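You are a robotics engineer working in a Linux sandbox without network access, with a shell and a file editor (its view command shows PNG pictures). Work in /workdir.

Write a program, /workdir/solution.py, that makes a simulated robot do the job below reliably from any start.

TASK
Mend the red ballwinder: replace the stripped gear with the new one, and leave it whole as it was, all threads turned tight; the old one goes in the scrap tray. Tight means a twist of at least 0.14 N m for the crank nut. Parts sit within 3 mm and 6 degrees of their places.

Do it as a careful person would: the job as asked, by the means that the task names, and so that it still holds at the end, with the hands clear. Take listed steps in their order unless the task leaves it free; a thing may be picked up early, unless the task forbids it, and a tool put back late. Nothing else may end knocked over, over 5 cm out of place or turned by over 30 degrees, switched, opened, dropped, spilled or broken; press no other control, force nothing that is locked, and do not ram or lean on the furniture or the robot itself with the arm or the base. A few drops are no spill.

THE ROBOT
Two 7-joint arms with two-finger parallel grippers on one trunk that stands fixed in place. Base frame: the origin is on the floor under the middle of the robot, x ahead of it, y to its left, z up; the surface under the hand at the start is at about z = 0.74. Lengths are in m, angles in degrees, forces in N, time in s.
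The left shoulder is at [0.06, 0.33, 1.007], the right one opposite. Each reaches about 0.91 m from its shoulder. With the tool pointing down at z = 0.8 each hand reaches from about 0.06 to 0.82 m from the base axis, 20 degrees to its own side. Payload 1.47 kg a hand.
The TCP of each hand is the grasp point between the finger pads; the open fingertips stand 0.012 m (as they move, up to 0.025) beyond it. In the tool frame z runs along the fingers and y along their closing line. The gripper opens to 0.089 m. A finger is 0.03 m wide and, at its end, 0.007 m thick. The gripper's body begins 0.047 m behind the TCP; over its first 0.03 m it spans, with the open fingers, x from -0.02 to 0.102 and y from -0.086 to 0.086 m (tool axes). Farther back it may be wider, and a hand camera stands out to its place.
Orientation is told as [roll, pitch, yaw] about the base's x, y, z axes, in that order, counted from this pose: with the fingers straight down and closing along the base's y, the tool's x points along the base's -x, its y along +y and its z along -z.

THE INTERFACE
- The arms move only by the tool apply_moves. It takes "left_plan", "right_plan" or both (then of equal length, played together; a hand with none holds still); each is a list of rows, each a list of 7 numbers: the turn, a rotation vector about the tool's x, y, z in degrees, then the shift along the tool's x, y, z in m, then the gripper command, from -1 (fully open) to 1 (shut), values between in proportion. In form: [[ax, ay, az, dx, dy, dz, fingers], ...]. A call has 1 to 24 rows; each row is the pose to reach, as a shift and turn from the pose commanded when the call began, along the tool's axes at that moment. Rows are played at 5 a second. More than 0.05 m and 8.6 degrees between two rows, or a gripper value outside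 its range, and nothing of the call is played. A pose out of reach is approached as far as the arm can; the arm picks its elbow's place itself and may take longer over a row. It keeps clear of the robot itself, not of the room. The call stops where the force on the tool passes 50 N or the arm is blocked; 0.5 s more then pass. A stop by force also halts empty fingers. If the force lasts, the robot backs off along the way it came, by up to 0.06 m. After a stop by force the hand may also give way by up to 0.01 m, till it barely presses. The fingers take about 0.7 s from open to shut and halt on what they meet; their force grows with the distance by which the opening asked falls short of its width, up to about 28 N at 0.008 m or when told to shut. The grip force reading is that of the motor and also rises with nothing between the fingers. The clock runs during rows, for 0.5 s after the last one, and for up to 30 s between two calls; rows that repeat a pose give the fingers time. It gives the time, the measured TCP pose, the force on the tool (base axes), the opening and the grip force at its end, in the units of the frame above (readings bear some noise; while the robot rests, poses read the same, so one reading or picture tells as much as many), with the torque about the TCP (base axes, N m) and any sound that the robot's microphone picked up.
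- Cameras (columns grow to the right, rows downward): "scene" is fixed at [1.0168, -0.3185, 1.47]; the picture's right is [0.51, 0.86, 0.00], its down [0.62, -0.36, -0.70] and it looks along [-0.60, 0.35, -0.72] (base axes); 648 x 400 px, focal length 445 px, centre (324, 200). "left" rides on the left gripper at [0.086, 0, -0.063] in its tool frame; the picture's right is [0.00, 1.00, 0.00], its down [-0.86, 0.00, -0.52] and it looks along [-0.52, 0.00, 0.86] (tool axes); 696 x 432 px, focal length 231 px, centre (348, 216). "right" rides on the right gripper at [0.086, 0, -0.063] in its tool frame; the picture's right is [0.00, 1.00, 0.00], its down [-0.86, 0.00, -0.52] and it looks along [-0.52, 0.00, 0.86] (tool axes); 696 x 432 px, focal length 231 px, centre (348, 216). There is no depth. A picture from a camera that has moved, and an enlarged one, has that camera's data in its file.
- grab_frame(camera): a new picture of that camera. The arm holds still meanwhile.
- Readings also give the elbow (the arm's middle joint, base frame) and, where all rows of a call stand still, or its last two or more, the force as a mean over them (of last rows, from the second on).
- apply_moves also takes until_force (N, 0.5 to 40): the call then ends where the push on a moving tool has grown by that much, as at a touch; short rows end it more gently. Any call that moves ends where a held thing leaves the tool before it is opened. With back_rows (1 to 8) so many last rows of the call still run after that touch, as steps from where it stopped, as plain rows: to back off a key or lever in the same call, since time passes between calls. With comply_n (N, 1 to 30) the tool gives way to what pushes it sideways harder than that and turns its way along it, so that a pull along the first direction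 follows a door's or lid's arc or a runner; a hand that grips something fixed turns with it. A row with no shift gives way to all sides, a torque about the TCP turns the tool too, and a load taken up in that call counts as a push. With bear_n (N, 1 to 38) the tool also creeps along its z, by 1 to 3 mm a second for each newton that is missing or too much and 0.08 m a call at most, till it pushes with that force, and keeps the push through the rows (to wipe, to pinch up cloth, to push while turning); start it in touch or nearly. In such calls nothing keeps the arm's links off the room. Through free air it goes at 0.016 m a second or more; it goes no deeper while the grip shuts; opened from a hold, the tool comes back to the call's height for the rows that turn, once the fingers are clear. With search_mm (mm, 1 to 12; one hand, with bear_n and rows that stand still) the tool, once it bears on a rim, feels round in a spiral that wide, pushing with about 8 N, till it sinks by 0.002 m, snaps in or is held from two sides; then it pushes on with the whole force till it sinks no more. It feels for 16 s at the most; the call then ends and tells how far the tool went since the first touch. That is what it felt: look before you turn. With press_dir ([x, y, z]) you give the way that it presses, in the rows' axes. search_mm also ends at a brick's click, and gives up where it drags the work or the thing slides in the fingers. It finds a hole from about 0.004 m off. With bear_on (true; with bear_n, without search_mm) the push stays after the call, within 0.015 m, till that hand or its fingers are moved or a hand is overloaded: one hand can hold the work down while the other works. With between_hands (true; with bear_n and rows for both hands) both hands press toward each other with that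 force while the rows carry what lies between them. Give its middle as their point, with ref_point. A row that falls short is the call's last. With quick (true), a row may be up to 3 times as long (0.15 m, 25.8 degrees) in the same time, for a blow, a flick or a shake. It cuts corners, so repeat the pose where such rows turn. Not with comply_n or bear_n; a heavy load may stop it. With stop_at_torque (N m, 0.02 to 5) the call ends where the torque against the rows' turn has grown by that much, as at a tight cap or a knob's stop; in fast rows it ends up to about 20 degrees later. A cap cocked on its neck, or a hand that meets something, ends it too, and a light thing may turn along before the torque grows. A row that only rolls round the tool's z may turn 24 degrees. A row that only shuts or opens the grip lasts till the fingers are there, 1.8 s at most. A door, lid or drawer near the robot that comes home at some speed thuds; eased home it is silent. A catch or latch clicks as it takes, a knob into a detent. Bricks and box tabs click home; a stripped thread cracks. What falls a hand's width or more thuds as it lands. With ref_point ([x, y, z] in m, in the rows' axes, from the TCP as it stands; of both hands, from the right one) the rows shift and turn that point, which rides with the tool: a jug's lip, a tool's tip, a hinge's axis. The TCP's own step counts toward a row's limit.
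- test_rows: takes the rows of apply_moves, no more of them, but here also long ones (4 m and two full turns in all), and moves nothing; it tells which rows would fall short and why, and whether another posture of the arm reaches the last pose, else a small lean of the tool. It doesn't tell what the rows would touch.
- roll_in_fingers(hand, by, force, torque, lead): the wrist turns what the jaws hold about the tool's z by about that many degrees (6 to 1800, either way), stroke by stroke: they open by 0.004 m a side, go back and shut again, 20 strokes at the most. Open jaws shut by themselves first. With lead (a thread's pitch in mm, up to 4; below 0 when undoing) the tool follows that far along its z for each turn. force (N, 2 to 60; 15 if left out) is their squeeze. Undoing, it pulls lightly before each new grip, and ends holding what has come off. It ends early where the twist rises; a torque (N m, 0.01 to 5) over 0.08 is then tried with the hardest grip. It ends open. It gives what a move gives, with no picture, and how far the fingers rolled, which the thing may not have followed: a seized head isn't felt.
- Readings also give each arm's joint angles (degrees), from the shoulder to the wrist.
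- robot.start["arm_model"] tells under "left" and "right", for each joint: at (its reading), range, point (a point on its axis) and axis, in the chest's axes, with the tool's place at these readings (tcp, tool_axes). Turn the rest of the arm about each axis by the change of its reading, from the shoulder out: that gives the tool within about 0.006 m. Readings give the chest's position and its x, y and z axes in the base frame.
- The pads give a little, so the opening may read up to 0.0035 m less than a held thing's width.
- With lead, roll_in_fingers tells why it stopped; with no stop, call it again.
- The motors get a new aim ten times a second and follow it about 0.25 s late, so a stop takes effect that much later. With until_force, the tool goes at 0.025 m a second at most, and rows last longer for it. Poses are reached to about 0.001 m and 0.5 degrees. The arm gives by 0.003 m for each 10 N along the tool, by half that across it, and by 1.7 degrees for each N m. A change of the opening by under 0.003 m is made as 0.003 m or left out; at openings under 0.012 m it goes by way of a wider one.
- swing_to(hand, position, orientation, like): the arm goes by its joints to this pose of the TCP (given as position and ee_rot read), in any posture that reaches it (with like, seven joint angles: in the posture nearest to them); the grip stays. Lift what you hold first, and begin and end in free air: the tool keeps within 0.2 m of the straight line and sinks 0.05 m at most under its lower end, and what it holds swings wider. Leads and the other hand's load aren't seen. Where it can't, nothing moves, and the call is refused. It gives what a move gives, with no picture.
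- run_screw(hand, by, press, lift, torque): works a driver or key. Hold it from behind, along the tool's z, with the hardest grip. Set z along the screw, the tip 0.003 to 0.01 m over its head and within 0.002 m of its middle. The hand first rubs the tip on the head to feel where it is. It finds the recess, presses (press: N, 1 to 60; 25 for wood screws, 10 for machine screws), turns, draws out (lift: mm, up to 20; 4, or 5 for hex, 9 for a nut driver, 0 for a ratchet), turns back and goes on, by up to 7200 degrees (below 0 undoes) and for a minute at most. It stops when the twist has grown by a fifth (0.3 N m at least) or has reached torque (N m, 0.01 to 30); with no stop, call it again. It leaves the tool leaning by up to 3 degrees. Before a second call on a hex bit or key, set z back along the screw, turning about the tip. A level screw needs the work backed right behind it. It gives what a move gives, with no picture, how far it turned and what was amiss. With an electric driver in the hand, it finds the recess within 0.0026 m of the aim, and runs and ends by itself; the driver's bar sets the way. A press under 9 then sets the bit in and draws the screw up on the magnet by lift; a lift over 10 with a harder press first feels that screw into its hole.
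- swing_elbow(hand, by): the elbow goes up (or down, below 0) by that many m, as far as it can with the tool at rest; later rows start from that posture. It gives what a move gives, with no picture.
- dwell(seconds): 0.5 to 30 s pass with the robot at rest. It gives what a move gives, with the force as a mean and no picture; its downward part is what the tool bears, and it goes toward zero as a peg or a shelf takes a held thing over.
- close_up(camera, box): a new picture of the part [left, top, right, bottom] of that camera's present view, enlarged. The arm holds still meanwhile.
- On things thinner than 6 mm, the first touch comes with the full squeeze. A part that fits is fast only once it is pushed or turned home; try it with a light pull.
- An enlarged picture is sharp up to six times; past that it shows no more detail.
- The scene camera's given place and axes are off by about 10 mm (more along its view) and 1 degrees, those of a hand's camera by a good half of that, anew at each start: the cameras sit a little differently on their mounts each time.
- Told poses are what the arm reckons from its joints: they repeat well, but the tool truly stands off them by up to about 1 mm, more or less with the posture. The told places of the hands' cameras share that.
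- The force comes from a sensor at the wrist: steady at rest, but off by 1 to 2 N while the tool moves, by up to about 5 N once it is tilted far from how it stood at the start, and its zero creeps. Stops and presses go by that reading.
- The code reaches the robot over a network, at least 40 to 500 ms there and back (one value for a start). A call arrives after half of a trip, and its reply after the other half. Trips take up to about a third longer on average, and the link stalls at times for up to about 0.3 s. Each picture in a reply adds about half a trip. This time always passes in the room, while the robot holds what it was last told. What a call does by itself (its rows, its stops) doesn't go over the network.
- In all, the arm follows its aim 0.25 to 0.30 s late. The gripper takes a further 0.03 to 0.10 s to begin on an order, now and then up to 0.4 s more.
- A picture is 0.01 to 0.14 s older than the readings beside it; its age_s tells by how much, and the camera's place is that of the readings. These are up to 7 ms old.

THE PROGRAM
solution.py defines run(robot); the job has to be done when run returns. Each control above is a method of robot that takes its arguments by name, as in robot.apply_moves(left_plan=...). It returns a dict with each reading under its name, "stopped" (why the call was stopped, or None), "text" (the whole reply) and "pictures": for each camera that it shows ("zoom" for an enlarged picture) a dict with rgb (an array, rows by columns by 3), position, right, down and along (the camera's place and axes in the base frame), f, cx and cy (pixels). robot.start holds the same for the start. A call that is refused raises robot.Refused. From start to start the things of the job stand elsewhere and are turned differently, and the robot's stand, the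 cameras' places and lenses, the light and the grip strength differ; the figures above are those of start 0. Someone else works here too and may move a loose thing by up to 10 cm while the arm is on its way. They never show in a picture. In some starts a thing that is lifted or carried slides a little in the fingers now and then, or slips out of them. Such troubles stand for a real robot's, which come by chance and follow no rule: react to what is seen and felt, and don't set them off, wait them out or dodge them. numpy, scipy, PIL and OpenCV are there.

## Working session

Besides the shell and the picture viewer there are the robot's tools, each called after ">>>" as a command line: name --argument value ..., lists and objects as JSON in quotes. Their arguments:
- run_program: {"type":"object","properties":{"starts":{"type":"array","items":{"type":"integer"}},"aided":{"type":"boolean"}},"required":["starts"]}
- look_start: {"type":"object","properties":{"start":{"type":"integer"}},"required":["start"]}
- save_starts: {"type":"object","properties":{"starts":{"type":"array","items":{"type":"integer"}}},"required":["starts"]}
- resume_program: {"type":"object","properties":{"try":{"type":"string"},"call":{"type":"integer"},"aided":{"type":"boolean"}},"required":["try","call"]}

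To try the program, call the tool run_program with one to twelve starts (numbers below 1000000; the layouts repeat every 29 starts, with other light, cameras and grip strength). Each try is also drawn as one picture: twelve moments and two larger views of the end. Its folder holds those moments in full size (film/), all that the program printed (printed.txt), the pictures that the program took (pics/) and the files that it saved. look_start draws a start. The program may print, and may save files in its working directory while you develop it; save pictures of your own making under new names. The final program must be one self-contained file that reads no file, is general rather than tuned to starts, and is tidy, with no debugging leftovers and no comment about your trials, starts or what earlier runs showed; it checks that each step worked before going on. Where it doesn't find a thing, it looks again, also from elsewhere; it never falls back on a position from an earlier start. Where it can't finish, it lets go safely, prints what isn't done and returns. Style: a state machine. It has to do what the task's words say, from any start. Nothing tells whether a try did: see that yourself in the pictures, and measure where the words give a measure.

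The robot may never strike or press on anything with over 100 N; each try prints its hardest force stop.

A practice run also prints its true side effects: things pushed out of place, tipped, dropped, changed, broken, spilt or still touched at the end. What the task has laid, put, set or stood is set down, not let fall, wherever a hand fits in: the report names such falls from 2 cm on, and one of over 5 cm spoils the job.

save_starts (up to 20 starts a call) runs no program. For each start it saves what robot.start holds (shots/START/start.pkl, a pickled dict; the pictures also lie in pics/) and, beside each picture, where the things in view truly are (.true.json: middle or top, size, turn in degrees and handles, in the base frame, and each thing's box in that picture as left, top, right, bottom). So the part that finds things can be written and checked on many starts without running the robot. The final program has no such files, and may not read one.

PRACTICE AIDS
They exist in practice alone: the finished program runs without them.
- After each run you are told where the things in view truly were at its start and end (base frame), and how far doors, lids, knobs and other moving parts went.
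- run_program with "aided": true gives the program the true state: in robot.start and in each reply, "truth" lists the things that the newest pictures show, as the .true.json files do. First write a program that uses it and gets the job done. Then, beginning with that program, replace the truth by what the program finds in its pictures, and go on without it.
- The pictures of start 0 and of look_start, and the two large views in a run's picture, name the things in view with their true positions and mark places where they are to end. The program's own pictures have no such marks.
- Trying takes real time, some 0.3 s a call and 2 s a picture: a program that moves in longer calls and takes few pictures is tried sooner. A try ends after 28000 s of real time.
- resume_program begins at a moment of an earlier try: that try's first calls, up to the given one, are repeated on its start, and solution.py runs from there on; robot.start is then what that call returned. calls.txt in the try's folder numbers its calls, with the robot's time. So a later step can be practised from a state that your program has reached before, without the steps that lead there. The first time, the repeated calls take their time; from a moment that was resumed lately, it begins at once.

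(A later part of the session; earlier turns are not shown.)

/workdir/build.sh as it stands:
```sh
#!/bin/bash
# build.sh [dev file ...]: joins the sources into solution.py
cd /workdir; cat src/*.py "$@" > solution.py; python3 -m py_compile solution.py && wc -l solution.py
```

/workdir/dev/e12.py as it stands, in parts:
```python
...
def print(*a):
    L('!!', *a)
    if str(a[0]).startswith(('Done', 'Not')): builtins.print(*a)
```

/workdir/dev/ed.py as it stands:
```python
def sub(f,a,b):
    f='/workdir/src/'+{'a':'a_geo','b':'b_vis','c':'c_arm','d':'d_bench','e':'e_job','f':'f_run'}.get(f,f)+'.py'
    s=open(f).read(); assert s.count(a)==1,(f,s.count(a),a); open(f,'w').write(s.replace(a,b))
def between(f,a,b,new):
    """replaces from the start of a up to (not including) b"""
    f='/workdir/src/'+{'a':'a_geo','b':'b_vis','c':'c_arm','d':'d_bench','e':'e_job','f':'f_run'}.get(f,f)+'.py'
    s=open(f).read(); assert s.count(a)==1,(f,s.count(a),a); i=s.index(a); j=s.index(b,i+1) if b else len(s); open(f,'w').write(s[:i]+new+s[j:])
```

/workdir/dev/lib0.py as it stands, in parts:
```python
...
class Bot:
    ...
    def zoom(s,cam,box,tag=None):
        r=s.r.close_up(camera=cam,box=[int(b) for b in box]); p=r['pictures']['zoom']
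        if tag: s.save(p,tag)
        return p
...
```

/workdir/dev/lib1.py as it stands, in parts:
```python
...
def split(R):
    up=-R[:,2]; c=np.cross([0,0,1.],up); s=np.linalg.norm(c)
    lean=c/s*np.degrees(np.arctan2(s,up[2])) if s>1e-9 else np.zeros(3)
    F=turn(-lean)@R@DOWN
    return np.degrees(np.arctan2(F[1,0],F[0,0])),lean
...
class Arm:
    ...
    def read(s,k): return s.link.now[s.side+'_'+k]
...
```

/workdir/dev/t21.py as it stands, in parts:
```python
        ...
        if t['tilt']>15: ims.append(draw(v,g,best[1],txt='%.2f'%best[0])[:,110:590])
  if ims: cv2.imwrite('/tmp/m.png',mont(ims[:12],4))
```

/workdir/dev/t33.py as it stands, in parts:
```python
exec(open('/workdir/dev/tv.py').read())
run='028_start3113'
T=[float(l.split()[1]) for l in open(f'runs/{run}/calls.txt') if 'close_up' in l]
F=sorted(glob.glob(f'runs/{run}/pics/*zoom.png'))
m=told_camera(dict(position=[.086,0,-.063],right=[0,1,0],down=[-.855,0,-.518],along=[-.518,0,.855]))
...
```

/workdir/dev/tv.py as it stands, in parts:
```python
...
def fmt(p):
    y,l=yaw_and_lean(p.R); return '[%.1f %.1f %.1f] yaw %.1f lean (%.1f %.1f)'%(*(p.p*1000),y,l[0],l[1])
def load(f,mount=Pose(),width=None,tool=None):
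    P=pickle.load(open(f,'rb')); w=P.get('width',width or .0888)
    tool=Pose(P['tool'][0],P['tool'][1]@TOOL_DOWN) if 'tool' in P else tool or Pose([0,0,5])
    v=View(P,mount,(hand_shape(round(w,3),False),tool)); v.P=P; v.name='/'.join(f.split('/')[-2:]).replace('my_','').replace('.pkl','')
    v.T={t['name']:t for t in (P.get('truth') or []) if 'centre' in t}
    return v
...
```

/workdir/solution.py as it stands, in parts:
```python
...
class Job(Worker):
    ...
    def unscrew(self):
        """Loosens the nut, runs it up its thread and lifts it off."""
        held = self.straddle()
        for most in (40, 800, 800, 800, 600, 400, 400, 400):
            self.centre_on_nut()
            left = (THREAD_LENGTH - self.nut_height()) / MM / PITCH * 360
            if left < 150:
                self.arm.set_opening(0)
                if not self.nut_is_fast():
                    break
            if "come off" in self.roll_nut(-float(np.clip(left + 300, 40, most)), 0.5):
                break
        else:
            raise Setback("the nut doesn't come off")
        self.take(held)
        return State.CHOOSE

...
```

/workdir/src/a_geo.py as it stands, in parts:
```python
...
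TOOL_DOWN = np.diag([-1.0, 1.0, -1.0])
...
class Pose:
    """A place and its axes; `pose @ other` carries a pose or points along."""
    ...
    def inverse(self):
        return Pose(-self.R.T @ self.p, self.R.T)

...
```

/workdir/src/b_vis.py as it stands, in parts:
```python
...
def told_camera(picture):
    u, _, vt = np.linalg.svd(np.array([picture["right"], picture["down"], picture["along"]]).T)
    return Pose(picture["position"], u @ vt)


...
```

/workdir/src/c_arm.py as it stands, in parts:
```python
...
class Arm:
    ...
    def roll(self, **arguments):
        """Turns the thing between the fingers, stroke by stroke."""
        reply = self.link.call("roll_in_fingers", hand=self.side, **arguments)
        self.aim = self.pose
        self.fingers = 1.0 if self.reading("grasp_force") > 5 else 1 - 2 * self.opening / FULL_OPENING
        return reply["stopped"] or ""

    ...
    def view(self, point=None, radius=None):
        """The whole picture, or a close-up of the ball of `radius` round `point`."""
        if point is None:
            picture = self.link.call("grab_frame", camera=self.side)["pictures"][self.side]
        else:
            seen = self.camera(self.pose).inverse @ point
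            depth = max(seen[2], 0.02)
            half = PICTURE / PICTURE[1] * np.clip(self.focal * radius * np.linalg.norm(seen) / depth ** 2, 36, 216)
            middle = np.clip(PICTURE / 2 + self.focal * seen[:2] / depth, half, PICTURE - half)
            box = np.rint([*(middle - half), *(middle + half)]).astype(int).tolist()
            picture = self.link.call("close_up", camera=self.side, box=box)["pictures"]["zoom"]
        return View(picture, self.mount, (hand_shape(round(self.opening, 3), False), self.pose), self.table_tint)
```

>>> run_program --starts '[6002,6004,6005,6007,6009,6013,6015,6016,6019,6022,6024,6029]'

```text
start 6002: the program ran to its end; ended at 897 s after 339 calls; force stops 0; side effects: none; picture: runs/029_start6002/film.png
truly, at the start (base frame, m): ballwinder base middle [0.552, -0.042, 0.798], turned -108.0 degrees; new gear middle [0.709, -0.222, 0.765], turned -75.0 degrees; gear guard middle [0.563, -0.008, 0.78], turned -108.0 degrees; ballwinder crank middle [0.548, 0.007, 0.81], turned -108.0 degrees; crank nut middle [0.566, 0.001, 0.81], turned -108.0 degrees; scrap tray top [0.6, 0.209, 0.744], turned -96.0 degrees; scrap tray middle [0.6, 0.209, 0.75], turned -96.0 degrees; small yellow t-shirt middle [0.595, 0.41, 0.751], its own corners (two of the hem, then the upper outer ends) [[0.636, 0.306, 0.754], [0.561, 0.297, 0.748], [0.532, 0.372, 0.749], [0.663, 0.39, 0.751]], the middle of its top edge [0.613, 0.301, 0.75], 27% lying open
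truly, at the end (base frame, m): ballwinder base middle [0.552, -0.042, 0.798], turned -108.0 degrees; new gear middle [0.566, 0.001, 0.779], turned -50.0 degrees; gear guard middle [0.563, -0.008, 0.78], turned -108.0 degrees; ballwinder crank middle [0.548, 0.008, 0.81], turned -112.0 degrees; crank nut middle [0.566, 0.001, 0.81], turned -105.0 degrees; stripped gear middle [0.601, 0.208, 0.76], turned -88.0 degrees; scrap tray top [0.6, 0.209, 0.744], turned -96.0 degrees; bead organiser red lid middle [0.283, -0.574, 0.786], turned to -0.0 degrees (shut 0.0, open 110.0); bead organiser orange lid middle [0.243, -0.579, 0.786], turned to -0.0 degrees (shut 0.0, open 110.0); small yellow t-shirt middle [0.595, 0.41, 0.751], its own corners (two of the hem, then the upper outer ends) [[0.636, 0.306, 0.754], [0.561, 0.297, 0.748], [0.532, 0.372, 0.749], [0.663, 0.39, 0.751]], the middle of its top edge [0.613, 0.301, 0.75], 27% lying open; bead organiser yellow lid middle [0.204, -0.583, 0.786], turned to -0.0 degrees (shut 0.0, open 110.0); scrap tray middle [0.6, 0.209, 0.75], turned -96.0 degrees; bead organiser green lid middle [0.164, -0.588, 0.786], turned to -0.0 degrees (shut 0.0, open 110.0); bead organiser middle [0.184, -0.588, 0.772], turned -173.0 degrees
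truly, parts that move: bead organiser red lid turns from 0 (shut) to 110 (open) degrees: -0 at the start, -0 to -0 on the way, -0 at the end; bead organiser orange lid turns from 0 (shut) to 110 (open) degrees: -0 at the start, -0 to -0 on the way, -0 at the end; bead organiser yellow lid turns from 0 (shut) to 110 (open) degrees: -0 at the start, -0 to -0 on the way, -0 at the end; bead organiser green lid turns from 0 (shut) to 110 (open) degrees: -0 at the start, -0 to -0 on the way, -0 at the end
Done: the new gear is in, the nut is tight and the old gear is in the tray.

start 6004: the program ran to its end; ended at 827 s after 277 calls; force stops 0; side effects: none; picture: runs/029_start6004/film.png
truly, at the start (base frame, m): ballwinder base middle [0.693, 0.15, 0.798], turned 85.0 degrees; new gear middle [0.568, 0.405, 0.763], turned -89.0 degrees; gear guard middle [0.69, 0.115, 0.78], turned 85.0 degrees; ballwinder crank middle [0.708, 0.103, 0.81], turned 85.0 degrees; crank nut middle [0.689, 0.105, 0.81], turned 85.0 degrees; stripped gear middle [0.689, 0.105, 0.779], turned 85.0 degrees; scrap tray top [0.694, -0.121, 0.744], turned 95.0 degrees; repair board middle [0.64, 0.379, 0.751], turned 103.0 degrees
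truly, at the end (base frame, m): ballwinder base middle [0.693, 0.15, 0.798], turned 85.0 degrees; new gear middle [0.689, 0.105, 0.779], turned -94.0 degrees; gear guard middle [0.691, 0.114, 0.78], turned 85.0 degrees; ballwinder crank middle [0.708, 0.103, 0.81], turned 84.0 degrees; crank nut middle [0.689, 0.105, 0.81], turned 99.0 degrees; stripped gear middle [0.683, -0.114, 0.76], turned 84.0 degrees; scrap tray top [0.694, -0.121, 0.744], turned 95.0 degrees; repair board middle [0.64, 0.379, 0.751], turned 103.0 degrees
Done: the new gear is in, the nut is tight and the old gear is in the tray.

start 6005: the program ran to its end; ended at 876 s after 294 calls; force stops 0; side effects: none; picture: runs/029_start6005/film.png
truly, at the start (base frame, m): ballwinder base middle [0.609, -0.048, 0.798], turned 66.0 degrees; new gear middle [0.638, 0.236, 0.765], turned 111.0 degrees; gear guard middle [0.595, -0.08, 0.78], turned 66.0 degrees; ballwinder crank middle [0.608, -0.097, 0.81], turned 66.0 degrees; crank nut middle [0.591, -0.089, 0.81], turned 66.0 degrees; stripped gear middle [0.591, -0.089, 0.779], turned 66.0 degrees; scrap tray top [0.633, -0.278, 0.744], turned 99.0 degrees; repair board middle [0.632, 0.202, 0.751], turned 87.0 degrees
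truly, at the end (base frame, m): ballwinder base middle [0.609, -0.048, 0.798], turned 66.0 degrees; new gear middle [0.59, -0.088, 0.779], turned 66.0 degrees; gear guard middle [0.595, -0.08, 0.78], turned 66.0 degrees; ballwinder crank middle [0.607, -0.097, 0.81], turned 64.0 degrees; crank nut middle [0.59, -0.089, 0.81], turned 125.0 degrees; stripped gear middle [0.632, -0.278, 0.76], turned 47.0 degrees; scrap tray top [0.633, -0.278, 0.744], turned 99.0 degrees; scrap tray middle [0.633, -0.278, 0.75], turned 99.0 degrees; small yellow t-shirt middle [0.635, -0.472, 0.751], its own corners (two of the hem, then the upper outer ends) [[0.612, -0.363, 0.754], [0.688, -0.366, 0.748], [0.703, -0.445, 0.749], [0.572, -0.441, 0.751]], the middle of its top edge [0.635, -0.362, 0.75], 27% lying open; repair board middle [0.632, 0.202, 0.751], turned 87.0 degrees
Done: the new gear is in, the nut is tight and the old gear is in the tray.

start 6007: the program ran to its end; ended at 884 s after 322 calls; force stops 0; side effects: none; picture: runs/029_start6007/film.png
truly, at the start (base frame, m): ballwinder base middle [0.695, 0.025, 0.798], turned 59.0 degrees; new gear middle [0.662, 0.261, 0.765], turned -125.0 degrees; gear guard middle [0.676, -0.005, 0.78], turned 59.0 degrees; ballwinder crank middle [0.687, -0.023, 0.81], turned 59.0 degrees; crank nut middle [0.671, -0.013, 0.81], turned 59.0 degrees; stripped gear middle [0.671, -0.013, 0.779], turned 59.0 degrees; scrap tray top [0.67, -0.185, 0.744], turned 88.0 degrees; repair board middle [0.637, 0.23, 0.751], turned 94.0 degrees
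truly, at the end (base frame, m): ballwinder base middle [0.694, 0.025, 0.798], turned 58.0 degrees; new gear middle [0.67, -0.013, 0.779], turned -122.0 degrees; gear guard middle [0.676, -0.005, 0.78], turned 58.0 degrees; ballwinder crank middle [0.686, -0.023, 0.81], turned 56.0 degrees; crank nut middle [0.67, -0.013, 0.81], turned 100.0 degrees; stripped gear middle [0.67, -0.183, 0.76], turned 46.0 degrees; scrap tray top [0.67, -0.185, 0.744], turned 88.0 degrees; repair board middle [0.637, 0.23, 0.751], turned 94.0 degrees
PICK: the nut isn't where it was
Done: the new gear is in, the nut is tight and the old gear is in the tray.

start 6009: the program ran to its end; ended at 815 s after 290 calls; force stops 0; side effects: none; picture: runs/029_start6009/film.png
truly, at the start (base frame, m): ballwinder base middle [0.701, 0.112, 0.798], turned 113.0 degrees; new gear middle [0.589, 0.429, 0.765], turned -179.0 degrees; gear guard middle [0.715, 0.079, 0.78], turned 113.0 degrees; ballwinder crank middle [0.737, 0.078, 0.81], turned 113.0 degrees; crank nut middle [0.719, 0.071, 0.81], turned 113.0 degrees; stripped gear middle [0.719, 0.071, 0.779], turned 113.0 degrees; scrap tray top [0.682, -0.095, 0.744], turned 82.0 degrees; scrap tray middle [0.682, -0.095, 0.75], turned 82.0 degrees; small yellow t-shirt middle [0.668, -0.305, 0.751], its own corners (two of the hem, then the upper outer ends) [[0.635, -0.197, 0.754], [0.71, -0.194, 0.748], [0.733, -0.271, 0.749], [0.602, -0.279, 0.751]], the middle of its top edge [0.657, -0.194, 0.75], 27% lying open; repair board middle [0.616, 0.385, 0.751], turned 108.0 degrees
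truly, at the end (base frame, m): ballwinder base middle [0.699, 0.111, 0.798], turned 112.0 degrees; new gear middle [0.715, 0.069, 0.779], turned 172.0 degrees; gear guard middle [0.712, 0.078, 0.78], turned 112.0 degrees; ballwinder crank middle [0.733, 0.076, 0.81], turned 111.0 degrees; crank nut middle [0.716, 0.069, 0.81], turned -174.0 degrees; stripped gear middle [0.675, -0.083, 0.76], turned 113.0 degrees; scrap tray top [0.682, -0.095, 0.744], turned 82.0 degrees; repair board middle [0.616, 0.385, 0.751], turned 108.0 degrees; small yellow t-shirt middle [0.668, -0.305, 0.751], its own corners (two of the hem, then the upper outer ends) [[0.635, -0.197, 0.754], [0.71, -0.194, 0.748], [0.733, -0.271, 0.749], [0.602, -0.279, 0.751]], the middle of its top edge [0.657, -0.194, 0.75], 27% lying open
Done: the new gear is in, the nut is tight and the old gear is in the tray.

start 6013: the program ran to its end; ended at 961 s after 343 calls; force stops 0; side effects: none; picture: runs/029_start6013/film.png
truly, at the start (base frame, m): ballwinder base middle [0.699, 0.037, 0.798], turned 36.0 degrees; new gear middle [0.777, 0.277, 0.765], turned 82.0 degrees; gear guard middle [0.67, 0.016, 0.78], turned 36.0 degrees; ballwinder crank middle [0.674, -0.005, 0.81], turned 36.0 degrees; crank nut middle [0.662, 0.011, 0.81], turned 36.0 degrees; stripped gear middle [0.662, 0.011, 0.779], turned 36.0 degrees; scrap tray top [0.748, -0.212, 0.744], turned 88.0 degrees
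truly, at the end (base frame, m): ballwinder base middle [0.698, 0.037, 0.798], turned 36.0 degrees; new gear middle [0.662, 0.011, 0.779], turned 96.0 degrees; gear guard middle [0.67, 0.016, 0.78], turned 36.0 degrees; ballwinder crank middle [0.673, -0.004, 0.81], turned 34.0 degrees; crank nut middle [0.662, 0.011, 0.81], turned -155.0 degrees; stripped gear middle [0.739, -0.221, 0.76], turned 4.0 degrees; scrap tray top [0.748, -0.212, 0.744], turned 88.0 degrees
Done: the new gear is in, the nut is tight and the old gear is in the tray.

start 6015: the program ran to its end; ended at 891 s after 291 calls; force stops 0; side effects: none; picture: runs/029_start6015/film.png
truly, at the start (base frame, m): ballwinder base middle [0.652, 0.028, 0.798], turned 110.0 degrees; new gear middle [0.592, 0.279, 0.762], turned -91.0 degrees; gear guard middle [0.665, -0.005, 0.78], turned 110.0 degrees; ballwinder crank middle [0.686, -0.007, 0.81], turned 110.0 degrees; crank nut middle [0.668, -0.014, 0.81], turned 110.0 degrees; stripped gear middle [0.668, -0.014, 0.779], turned 110.0 degrees; scrap tray top [0.705, -0.229, 0.744], turned 113.0 degrees
truly, at the end (base frame, m): ballwinder base middle [0.652, 0.028, 0.798], turned 110.0 degrees; new gear middle [0.668, -0.014, 0.779], turned -131.0 degrees; gear guard middle [0.665, -0.005, 0.78], turned 110.0 degrees; ballwinder crank middle [0.685, -0.008, 0.81], turned 109.0 degrees; crank nut middle [0.668, -0.014, 0.81], turned 161.0 degrees; stripped gear middle [0.706, -0.226, 0.76], turned 90.0 degrees; scrap tray top [0.705, -0.229, 0.744], turned 113.0 degrees; repair board middle [0.66, 0.251, 0.751], turned 89.0 degrees
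Done: the new gear is in, the nut is tight and the old gear is in the tray.

start 6016: the program ran to its end; ended at 794 s after 289 calls; force stops 0; side effects: none; picture: runs/029_start6016/film.png
truly, at the start (base frame, m): ballwinder base middle [0.69, 0.076, 0.798], turned 60.0 degrees; new gear middle [0.574, 0.3, 0.765], turned -118.0 degrees; gear guard middle [0.672, 0.045, 0.78], turned 60.0 degrees; ballwinder crank middle [0.684, 0.027, 0.81], turned 60.0 degrees; crank nut middle [0.667, 0.036, 0.81], turned 60.0 degrees; stripped gear middle [0.667, 0.036, 0.779], turned 60.0 degrees; scrap tray top [0.72, -0.198, 0.744], turned 78.0 degrees; repair board middle [0.632, 0.274, 0.751], turned 106.0 degrees
truly, at the end (base frame, m): ballwinder base middle [0.689, 0.076, 0.798], turned 60.0 degrees; new gear middle [0.667, 0.037, 0.779], turned -119.0 degrees; gear guard middle [0.672, 0.045, 0.78], turned 60.0 degrees; ballwinder crank middle [0.683, 0.027, 0.81], turned 59.0 degrees; crank nut middle [0.667, 0.037, 0.81], turned 165.0 degrees; stripped gear middle [0.719, -0.199, 0.76], turned 40.0 degrees; scrap tray top [0.72, -0.198, 0.744], turned 78.0 degrees; repair board middle [0.632, 0.274, 0.751], turned 106.0 degrees
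Done: the new gear is in, the nut is tight and the old gear is in the tray.

start 6019: the program ran to its end; ended at 845 s after 299 calls; force stops 0; side effects: none; picture: runs/029_start6019/film.png
truly, at the start (base frame, m): ballwinder base middle [0.654, 0.066, 0.798], turned -3.0 degrees; new gear middle [0.71, 0.211, 0.765], turned 76.0 degrees; gear guard middle [0.619, 0.068, 0.78], turned -3.0 degrees; ballwinder crank middle [0.608, 0.05, 0.81], turned -3.0 degrees; crank nut middle [0.609, 0.069, 0.81], turned -3.0 degrees; scrap tray top [0.727, -0.221, 0.744], turned 106.0 degrees; scrap tray middle [0.727, -0.221, 0.75], turned 106.0 degrees
truly, at the end (base frame, m): ballwinder base middle [0.654, 0.066, 0.798], turned -4.0 degrees; new gear middle [0.609, 0.069, 0.779], turned 58.0 degrees; gear guard middle [0.619, 0.068, 0.78], turned -4.0 degrees; ballwinder crank middle [0.608, 0.05, 0.81], turned -4.0 degrees; crank nut middle [0.609, 0.069, 0.81], turned 151.0 degrees; stripped gear middle [0.728, -0.22, 0.76], turned -41.0 degrees; scrap tray top [0.727, -0.221, 0.744], turned 106.0 degrees
Done: the new gear is in, the nut is tight and the old gear is in the tray.

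start 6022: the program ran to its end; ended at 868 s after 318 calls; force stops 0; side effects: none; picture: runs/029_start6022/film.png
truly, at the start (base frame, m): ballwinder base middle [0.694, -0.054, 0.798], turned -8.0 degrees; new gear middle [0.687, 0.155, 0.765], turned 138.0 degrees; gear guard middle [0.659, -0.049, 0.78], turned -8.0 degrees; ballwinder crank middle [0.647, -0.067, 0.81], turned -8.0 degrees; crank nut middle [0.65, -0.048, 0.81], turned -8.0 degrees; stripped gear middle [0.65, -0.048, 0.779], turned -8.0 degrees; scrap tray top [0.644, -0.279, 0.744], turned 101.0 degrees; repair board middle [0.64, 0.152, 0.751], turned 73.0 degrees
truly, at the end (base frame, m): ballwinder base middle [0.693, -0.054, 0.798], turned -7.0 degrees; new gear middle [0.648, -0.048, 0.779], turned 113.0 degrees; gear guard middle [0.658, -0.05, 0.78], turned -7.0 degrees; ballwinder crank middle [0.646, -0.067, 0.81], turned -8.0 degrees; crank nut middle [0.649, -0.049, 0.81], turned 38.0 degrees; stripped gear middle [0.644, -0.278, 0.76], turned -29.0 degrees; scrap tray top [0.644, -0.279, 0.744], turned 101.0 degrees; scrap tray middle [0.644, -0.279, 0.75], turned 101.0 degrees; small yellow t-shirt middle [0.645, -0.498, 0.751], its own corners (two of the hem, then the upper outer ends) [[0.62, -0.389, 0.754], [0.696, -0.391, 0.748], [0.713, -0.47, 0.749], [0.581, -0.468, 0.751]], the middle of its top edge [0.643, -0.387, 0.75], 27% lying open
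Done: the new gear is in, the nut is tight and the old gear is in the tray.

start 6024: the program ran to its end; ended at 1100 s after 348 calls; force stops 0; side effects: none; picture: runs/029_start6024/film.png
truly, at the start (base frame, m): ballwinder base middle [0.678, 0.01, 0.798], turned 63.0 degrees; new gear middle [0.648, 0.241, 0.765], turned -97.0 degrees; gear guard middle [0.662, -0.021, 0.78], turned 63.0 degrees; ballwinder crank middle [0.674, -0.039, 0.81], turned 63.0 degrees; crank nut middle [0.657, -0.03, 0.81], turned 63.0 degrees; stripped gear middle [0.658, -0.03, 0.779], turned 63.0 degrees; scrap tray top [0.611, -0.21, 0.744], turned 82.0 degrees; scrap tray middle [0.611, -0.21, 0.75], turned 82.0 degrees; repair board middle [0.6, 0.24, 0.751], turned 71.0 degrees
truly, at the end (base frame, m): ballwinder base middle [0.677, 0.01, 0.798], turned 63.0 degrees; new gear middle [0.657, -0.03, 0.779], turned -116.0 degrees; gear guard middle [0.661, -0.022, 0.78], turned 63.0 degrees; ballwinder crank middle [0.673, -0.039, 0.81], turned 61.0 degrees; crank nut middle [0.657, -0.03, 0.81], turned 169.0 degrees; stripped gear middle [0.612, -0.212, 0.76], turned 44.0 degrees; scrap tray top [0.611, -0.21, 0.744], turned 82.0 degrees; repair board middle [0.6, 0.24, 0.751], turned 71.0 degrees; small yellow t-shirt middle [0.646, -0.458, 0.751], its own corners (two of the hem, then the upper outer ends) [[0.616, -0.35, 0.754], [0.691, -0.349, 0.748], [0.712, -0.426, 0.749], [0.58, -0.43, 0.751]], the middle of its top edge [0.638, -0.347, 0.75], 27% lying open; scrap tray middle [0.611, -0.21, 0.75], turned 82.0 degrees
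UNSCREW: the nut doesn't come off
Done: the new gear is in, the nut is tight and the old gear is in the tray.

start 6029: the program ran to its end; ended at 864 s after 324 calls; force stops 0; side effects: none; picture: runs/029_start6029/film.png
truly, at the start (base frame, m): ballwinder base middle [0.663, -0.095, 0.798], turned 60.0 degrees; new gear middle [0.675, 0.19, 0.765], turned -148.0 degrees; gear guard middle [0.646, -0.126, 0.78], turned 60.0 degrees; ballwinder crank middle [0.658, -0.144, 0.81], turned 60.0 degrees; crank nut middle [0.641, -0.134, 0.81], turned 60.0 degrees; stripped gear middle [0.641, -0.134, 0.779], turned 60.0 degrees; scrap tray top [0.684, -0.338, 0.744], turned 107.0 degrees; scrap tray middle [0.684, -0.338, 0.75], turned 107.0 degrees
truly, at the end (base frame, m): ballwinder base middle [0.663, -0.095, 0.798], turned 60.0 degrees; new gear middle [0.64, -0.134, 0.779], turned 180.0 degrees; gear guard middle [0.646, -0.126, 0.78], turned 60.0 degrees; ballwinder crank middle [0.657, -0.143, 0.81], turned 59.0 degrees; crank nut middle [0.641, -0.134, 0.81], turned 120.0 degrees; stripped gear middle [0.684, -0.338, 0.76], turned 40.0 degrees; scrap tray top [0.684, -0.338, 0.744], turned 107.0 degrees
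Done: the new gear is in, the nut is tight and the old gear is in the tray.
```

```bash
cd /workdir && awk '$2>110 && $2<640' runs/029_start6024/calls.txt | awk '{k=substr($4,1,1); if(k=="a")n++; else {if(n)printf "%da ",n; n=0; printf "%s%d@%d ",k,$1,$2}}'; echo; cat > dev/t34.py <<'EOF'
exec(open('/workdir/dev/tv.py').read())
run='029_start6024'
C=[l.split() for l in open(f'runs/{run}/calls.txt')]
T=[float(l[1]) for l in C if l[3]=='close_up']; R=[float(l[1]) for l in C if l[3]=='roll_in_fingers' and float(l[1])<700]
F=sorted(glob.glob(f'runs/{run}/pics/*zoom.png'))
m=told_camera(dict(position=[.086,0,-.063],right=[0,1,0],down=[-.855,0,-.518],along=[-.518,0,.855])); L=[]
for t,f in zip(T,F):
    if R[0]-14<t<R[-1]+4:
        j=json.load(open(glob.glob(f[:-4]+'*.json')[0])); h=told_camera(j)@m.inverse@Pose(R=TOOL_DOWN); print(t,fmt(h))
        im=cv2.resize(cv2.imread(f),(400,248)); cv2.putText(im,f'{t:.0f}s',(4,18),0,.6,(0,255,0),2); L.append(im)
L=(L+[L[0]*0]*12)[:12]
cv2.imwrite('/tmp/m.png',np.vstack([np.hstack(L[i:i+3]) for i in range(0,12,3)]))
EOF
python dev/t34.py
```

```text
c43@111 c44@113 c45@116 s46@119 s47@121 1a g49@122 c50@128 3a c54@138 5a c60@146 r61@154 c62@154 4a r67@211 c68@212 4a r73@289 c74@289 2a r77@362 c78@362 4a r83@419 c84@420 1a r86@450 c87@450 5a r93@494 c94@494 4a r99@536 3a c103@542 5a c109@549 3a c113@554 2a c116@561 4a c121@568 2a s124@580 s125@584 2a c128@588 11a c140@604 2a c143@607 1a c145@613 4a c150@621 1a s152@628 s153@630 2a c156@635 
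146.4 [658.0 -30.3 833.4] yaw 18.4 lean (-0.7 0.1)
154.5 [657.0 -28.7 833.9] yaw 58.2 lean (-0.8 -0.1)
212.0 [657.7 -30.6 835.3] yaw -41.5 lean (0.2 -0.1)
289.6 [658.0 -30.0 838.9] yaw -141.4 lean (0.7 0.4)
362.9 [656.8 -30.9 840.9] yaw -115.8 lean (-0.2 0.2)
420.1 [657.0 -30.1 840.9] yaw -142.3 lean (-0.4 0.2)
450.9 [657.8 -29.5 841.0] yaw -143.2 lean (-0.2 0.1)
494.5 [657.0 -29.9 840.8] yaw -103.5 lean (-0.5 0.2)
```

View /tmp/m.png

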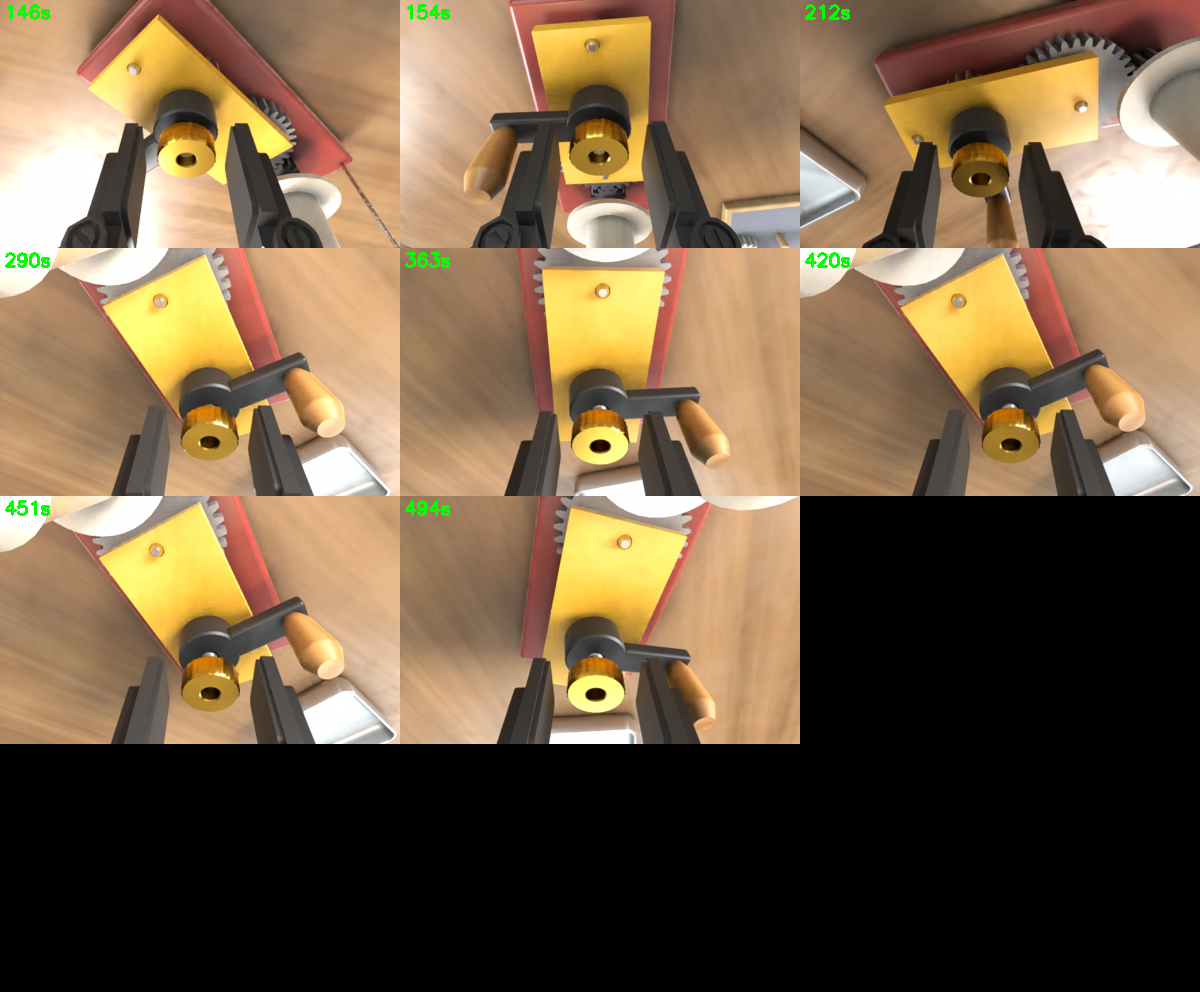

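```bash
cd /workdir && cat > /tmp/e6.py <<'EOF'
exec(open('/workdir/dev/ed.py').read())
sub('f','''            if left < 150:
''','''            if left < 360:
''')
EOF
python /tmp/e6.py && ./build.sh dev/trace.py && sed -i 's/if left < 360:/if left < 1500:/' solution.py && grep -c 'left < 1500' solution.py
```

```text
1966 solution.py
1
```

>>> run_program --starts '[6024,6013]' --aided true

```text
start 6024: the program ran to its end; ended at 938 s after 357 calls; force stops 0; side effects: none; picture: runs/030_start6024/film.png
truly, at the start (base frame, m): ballwinder base middle [0.678, 0.01, 0.798], turned 63.0 degrees; new gear middle [0.648, 0.241, 0.765], turned -97.0 degrees; gear guard middle [0.662, -0.021, 0.78], turned 63.0 degrees; ballwinder crank middle [0.674, -0.039, 0.81], turned 63.0 degrees; crank nut middle [0.657, -0.03, 0.81], turned 63.0 degrees; stripped gear middle [0.658, -0.03, 0.779], turned 63.0 degrees; scrap tray top [0.611, -0.21, 0.744], turned 82.0 degrees; scrap tray middle [0.611, -0.21, 0.75], turned 82.0 degrees; repair board middle [0.6, 0.24, 0.751], turned 71.0 degrees
truly, at the end (base frame, m): ballwinder base middle [0.678, 0.01, 0.798], turned 63.0 degrees; new gear middle [0.657, -0.03, 0.779], turned -117.0 degrees; gear guard middle [0.662, -0.022, 0.78], turned 63.0 degrees; ballwinder crank middle [0.674, -0.039, 0.81], turned 61.0 degrees; crank nut middle [0.657, -0.03, 0.81], turned 128.0 degrees; stripped gear middle [0.611, -0.212, 0.76], turned 43.0 degrees; scrap tray top [0.611, -0.21, 0.744], turned 82.0 degrees; repair board middle [0.6, 0.24, 0.751], turned 71.0 degrees; small yellow t-shirt middle [0.646, -0.458, 0.751], its own corners (two of the hem, then the upper outer ends)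 [[0.616, -0.35, 0.754], [0.691, -0.349, 0.748], [0.712, -0.426, 0.749], [0.58, -0.43, 0.751]], the middle of its top edge [0.638, -0.347, 0.75], 27% lying open; scrap tray middle [0.611, -0.21, 0.75], turned 82.0 degrees
660 FIT: the right hand was stopped: stopped in row 1 (right hand): the held thing left the tool; the commanded pose is now the measured one
938 Done: the new gear is in, the nut is tight and the old gear is in the tray.

start 6013: the program ran to its end; ended at 1051 s after 395 calls; force stops 0; side effects: none; picture: runs/030_start6013/film.png
truly, at the start (base frame, m): ballwinder base middle [0.699, 0.037, 0.798], turned 36.0 degrees; new gear middle [0.777, 0.277, 0.765], turned 82.0 degrees; gear guard middle [0.67, 0.016, 0.78], turned 36.0 degrees; ballwinder crank middle [0.674, -0.005, 0.81], turned 36.0 degrees; crank nut middle [0.662, 0.011, 0.81], turned 36.0 degrees; stripped gear middle [0.662, 0.011, 0.779], turned 36.0 degrees; scrap tray top [0.748, -0.212, 0.744], turned 88.0 degrees
truly, at the end (base frame, m): ballwinder base middle [0.698, 0.037, 0.798], turned 36.0 degrees; new gear middle [0.661, 0.012, 0.779], turned 98.0 degrees; gear guard middle [0.669, 0.016, 0.78], turned 36.0 degrees; ballwinder crank middle [0.673, -0.004, 0.81], turned 37.0 degrees; crank nut middle [0.661, 0.011, 0.81], turned 150.0 degrees; stripped gear middle [0.747, -0.214, 0.76], turned 36.0 degrees; scrap tray top [0.748, -0.212, 0.744], turned 88.0 degrees
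372 PUT_DOWN: the left hand was stopped: stopped in row 9 (left hand): the held thing left the tool; the commanded pose is now the measured one
598 PICK: the guard isn't where it was
1051 Done: the new gear is in, the nut is tight and the old gear is in the tray.
```

```bash
cd /workdir && for d in runs/030_*; do awk '/== UNSCREW/{f=1} /== PUT_DOWN/{f=0} f' $d/my_log.txt | grep -E "roll_|          nut |until_force': 6" | sed -E "s/.*fingers rolled: ([0-9.-]*).*come off.*/R\1-off/; s/.*fingers rolled: ([0-9.-]*).*/R\1/; s/.* nut \[[^ ]* [^ ]* ([^]]*)\].*/h\1/; s/.*until_force.*stopped.*/pull:fast/; s/.*until_force.*/pull:free/" | tr '\n' ' '; echo; done; ./build.sh && grep -n 'if left <' solution.py && awk 'length > 120' solution.py | wc -l && md5sum solution.py && mkdir -p dev/old/src_031 && cp src/*.py dev/old/src_031/
```

```text
h-0.3 h-0.1 R-40.0 h-0.0 R-800.0 h2.8 pull:fast R-800.0 h5.3 pull:fast R-800.0 h7.5 pull:free 
h0.2 h-0.4 R-40.0 h-0.6 R-800.0 h2.5 pull:fast R-800.0 h4.4 pull:fast R-800.0 h7.2 pull:free 
1895 solution.py
1730:            if left < 360:
0
bd19955d3e346109658226ba3343f931  solution.py
```

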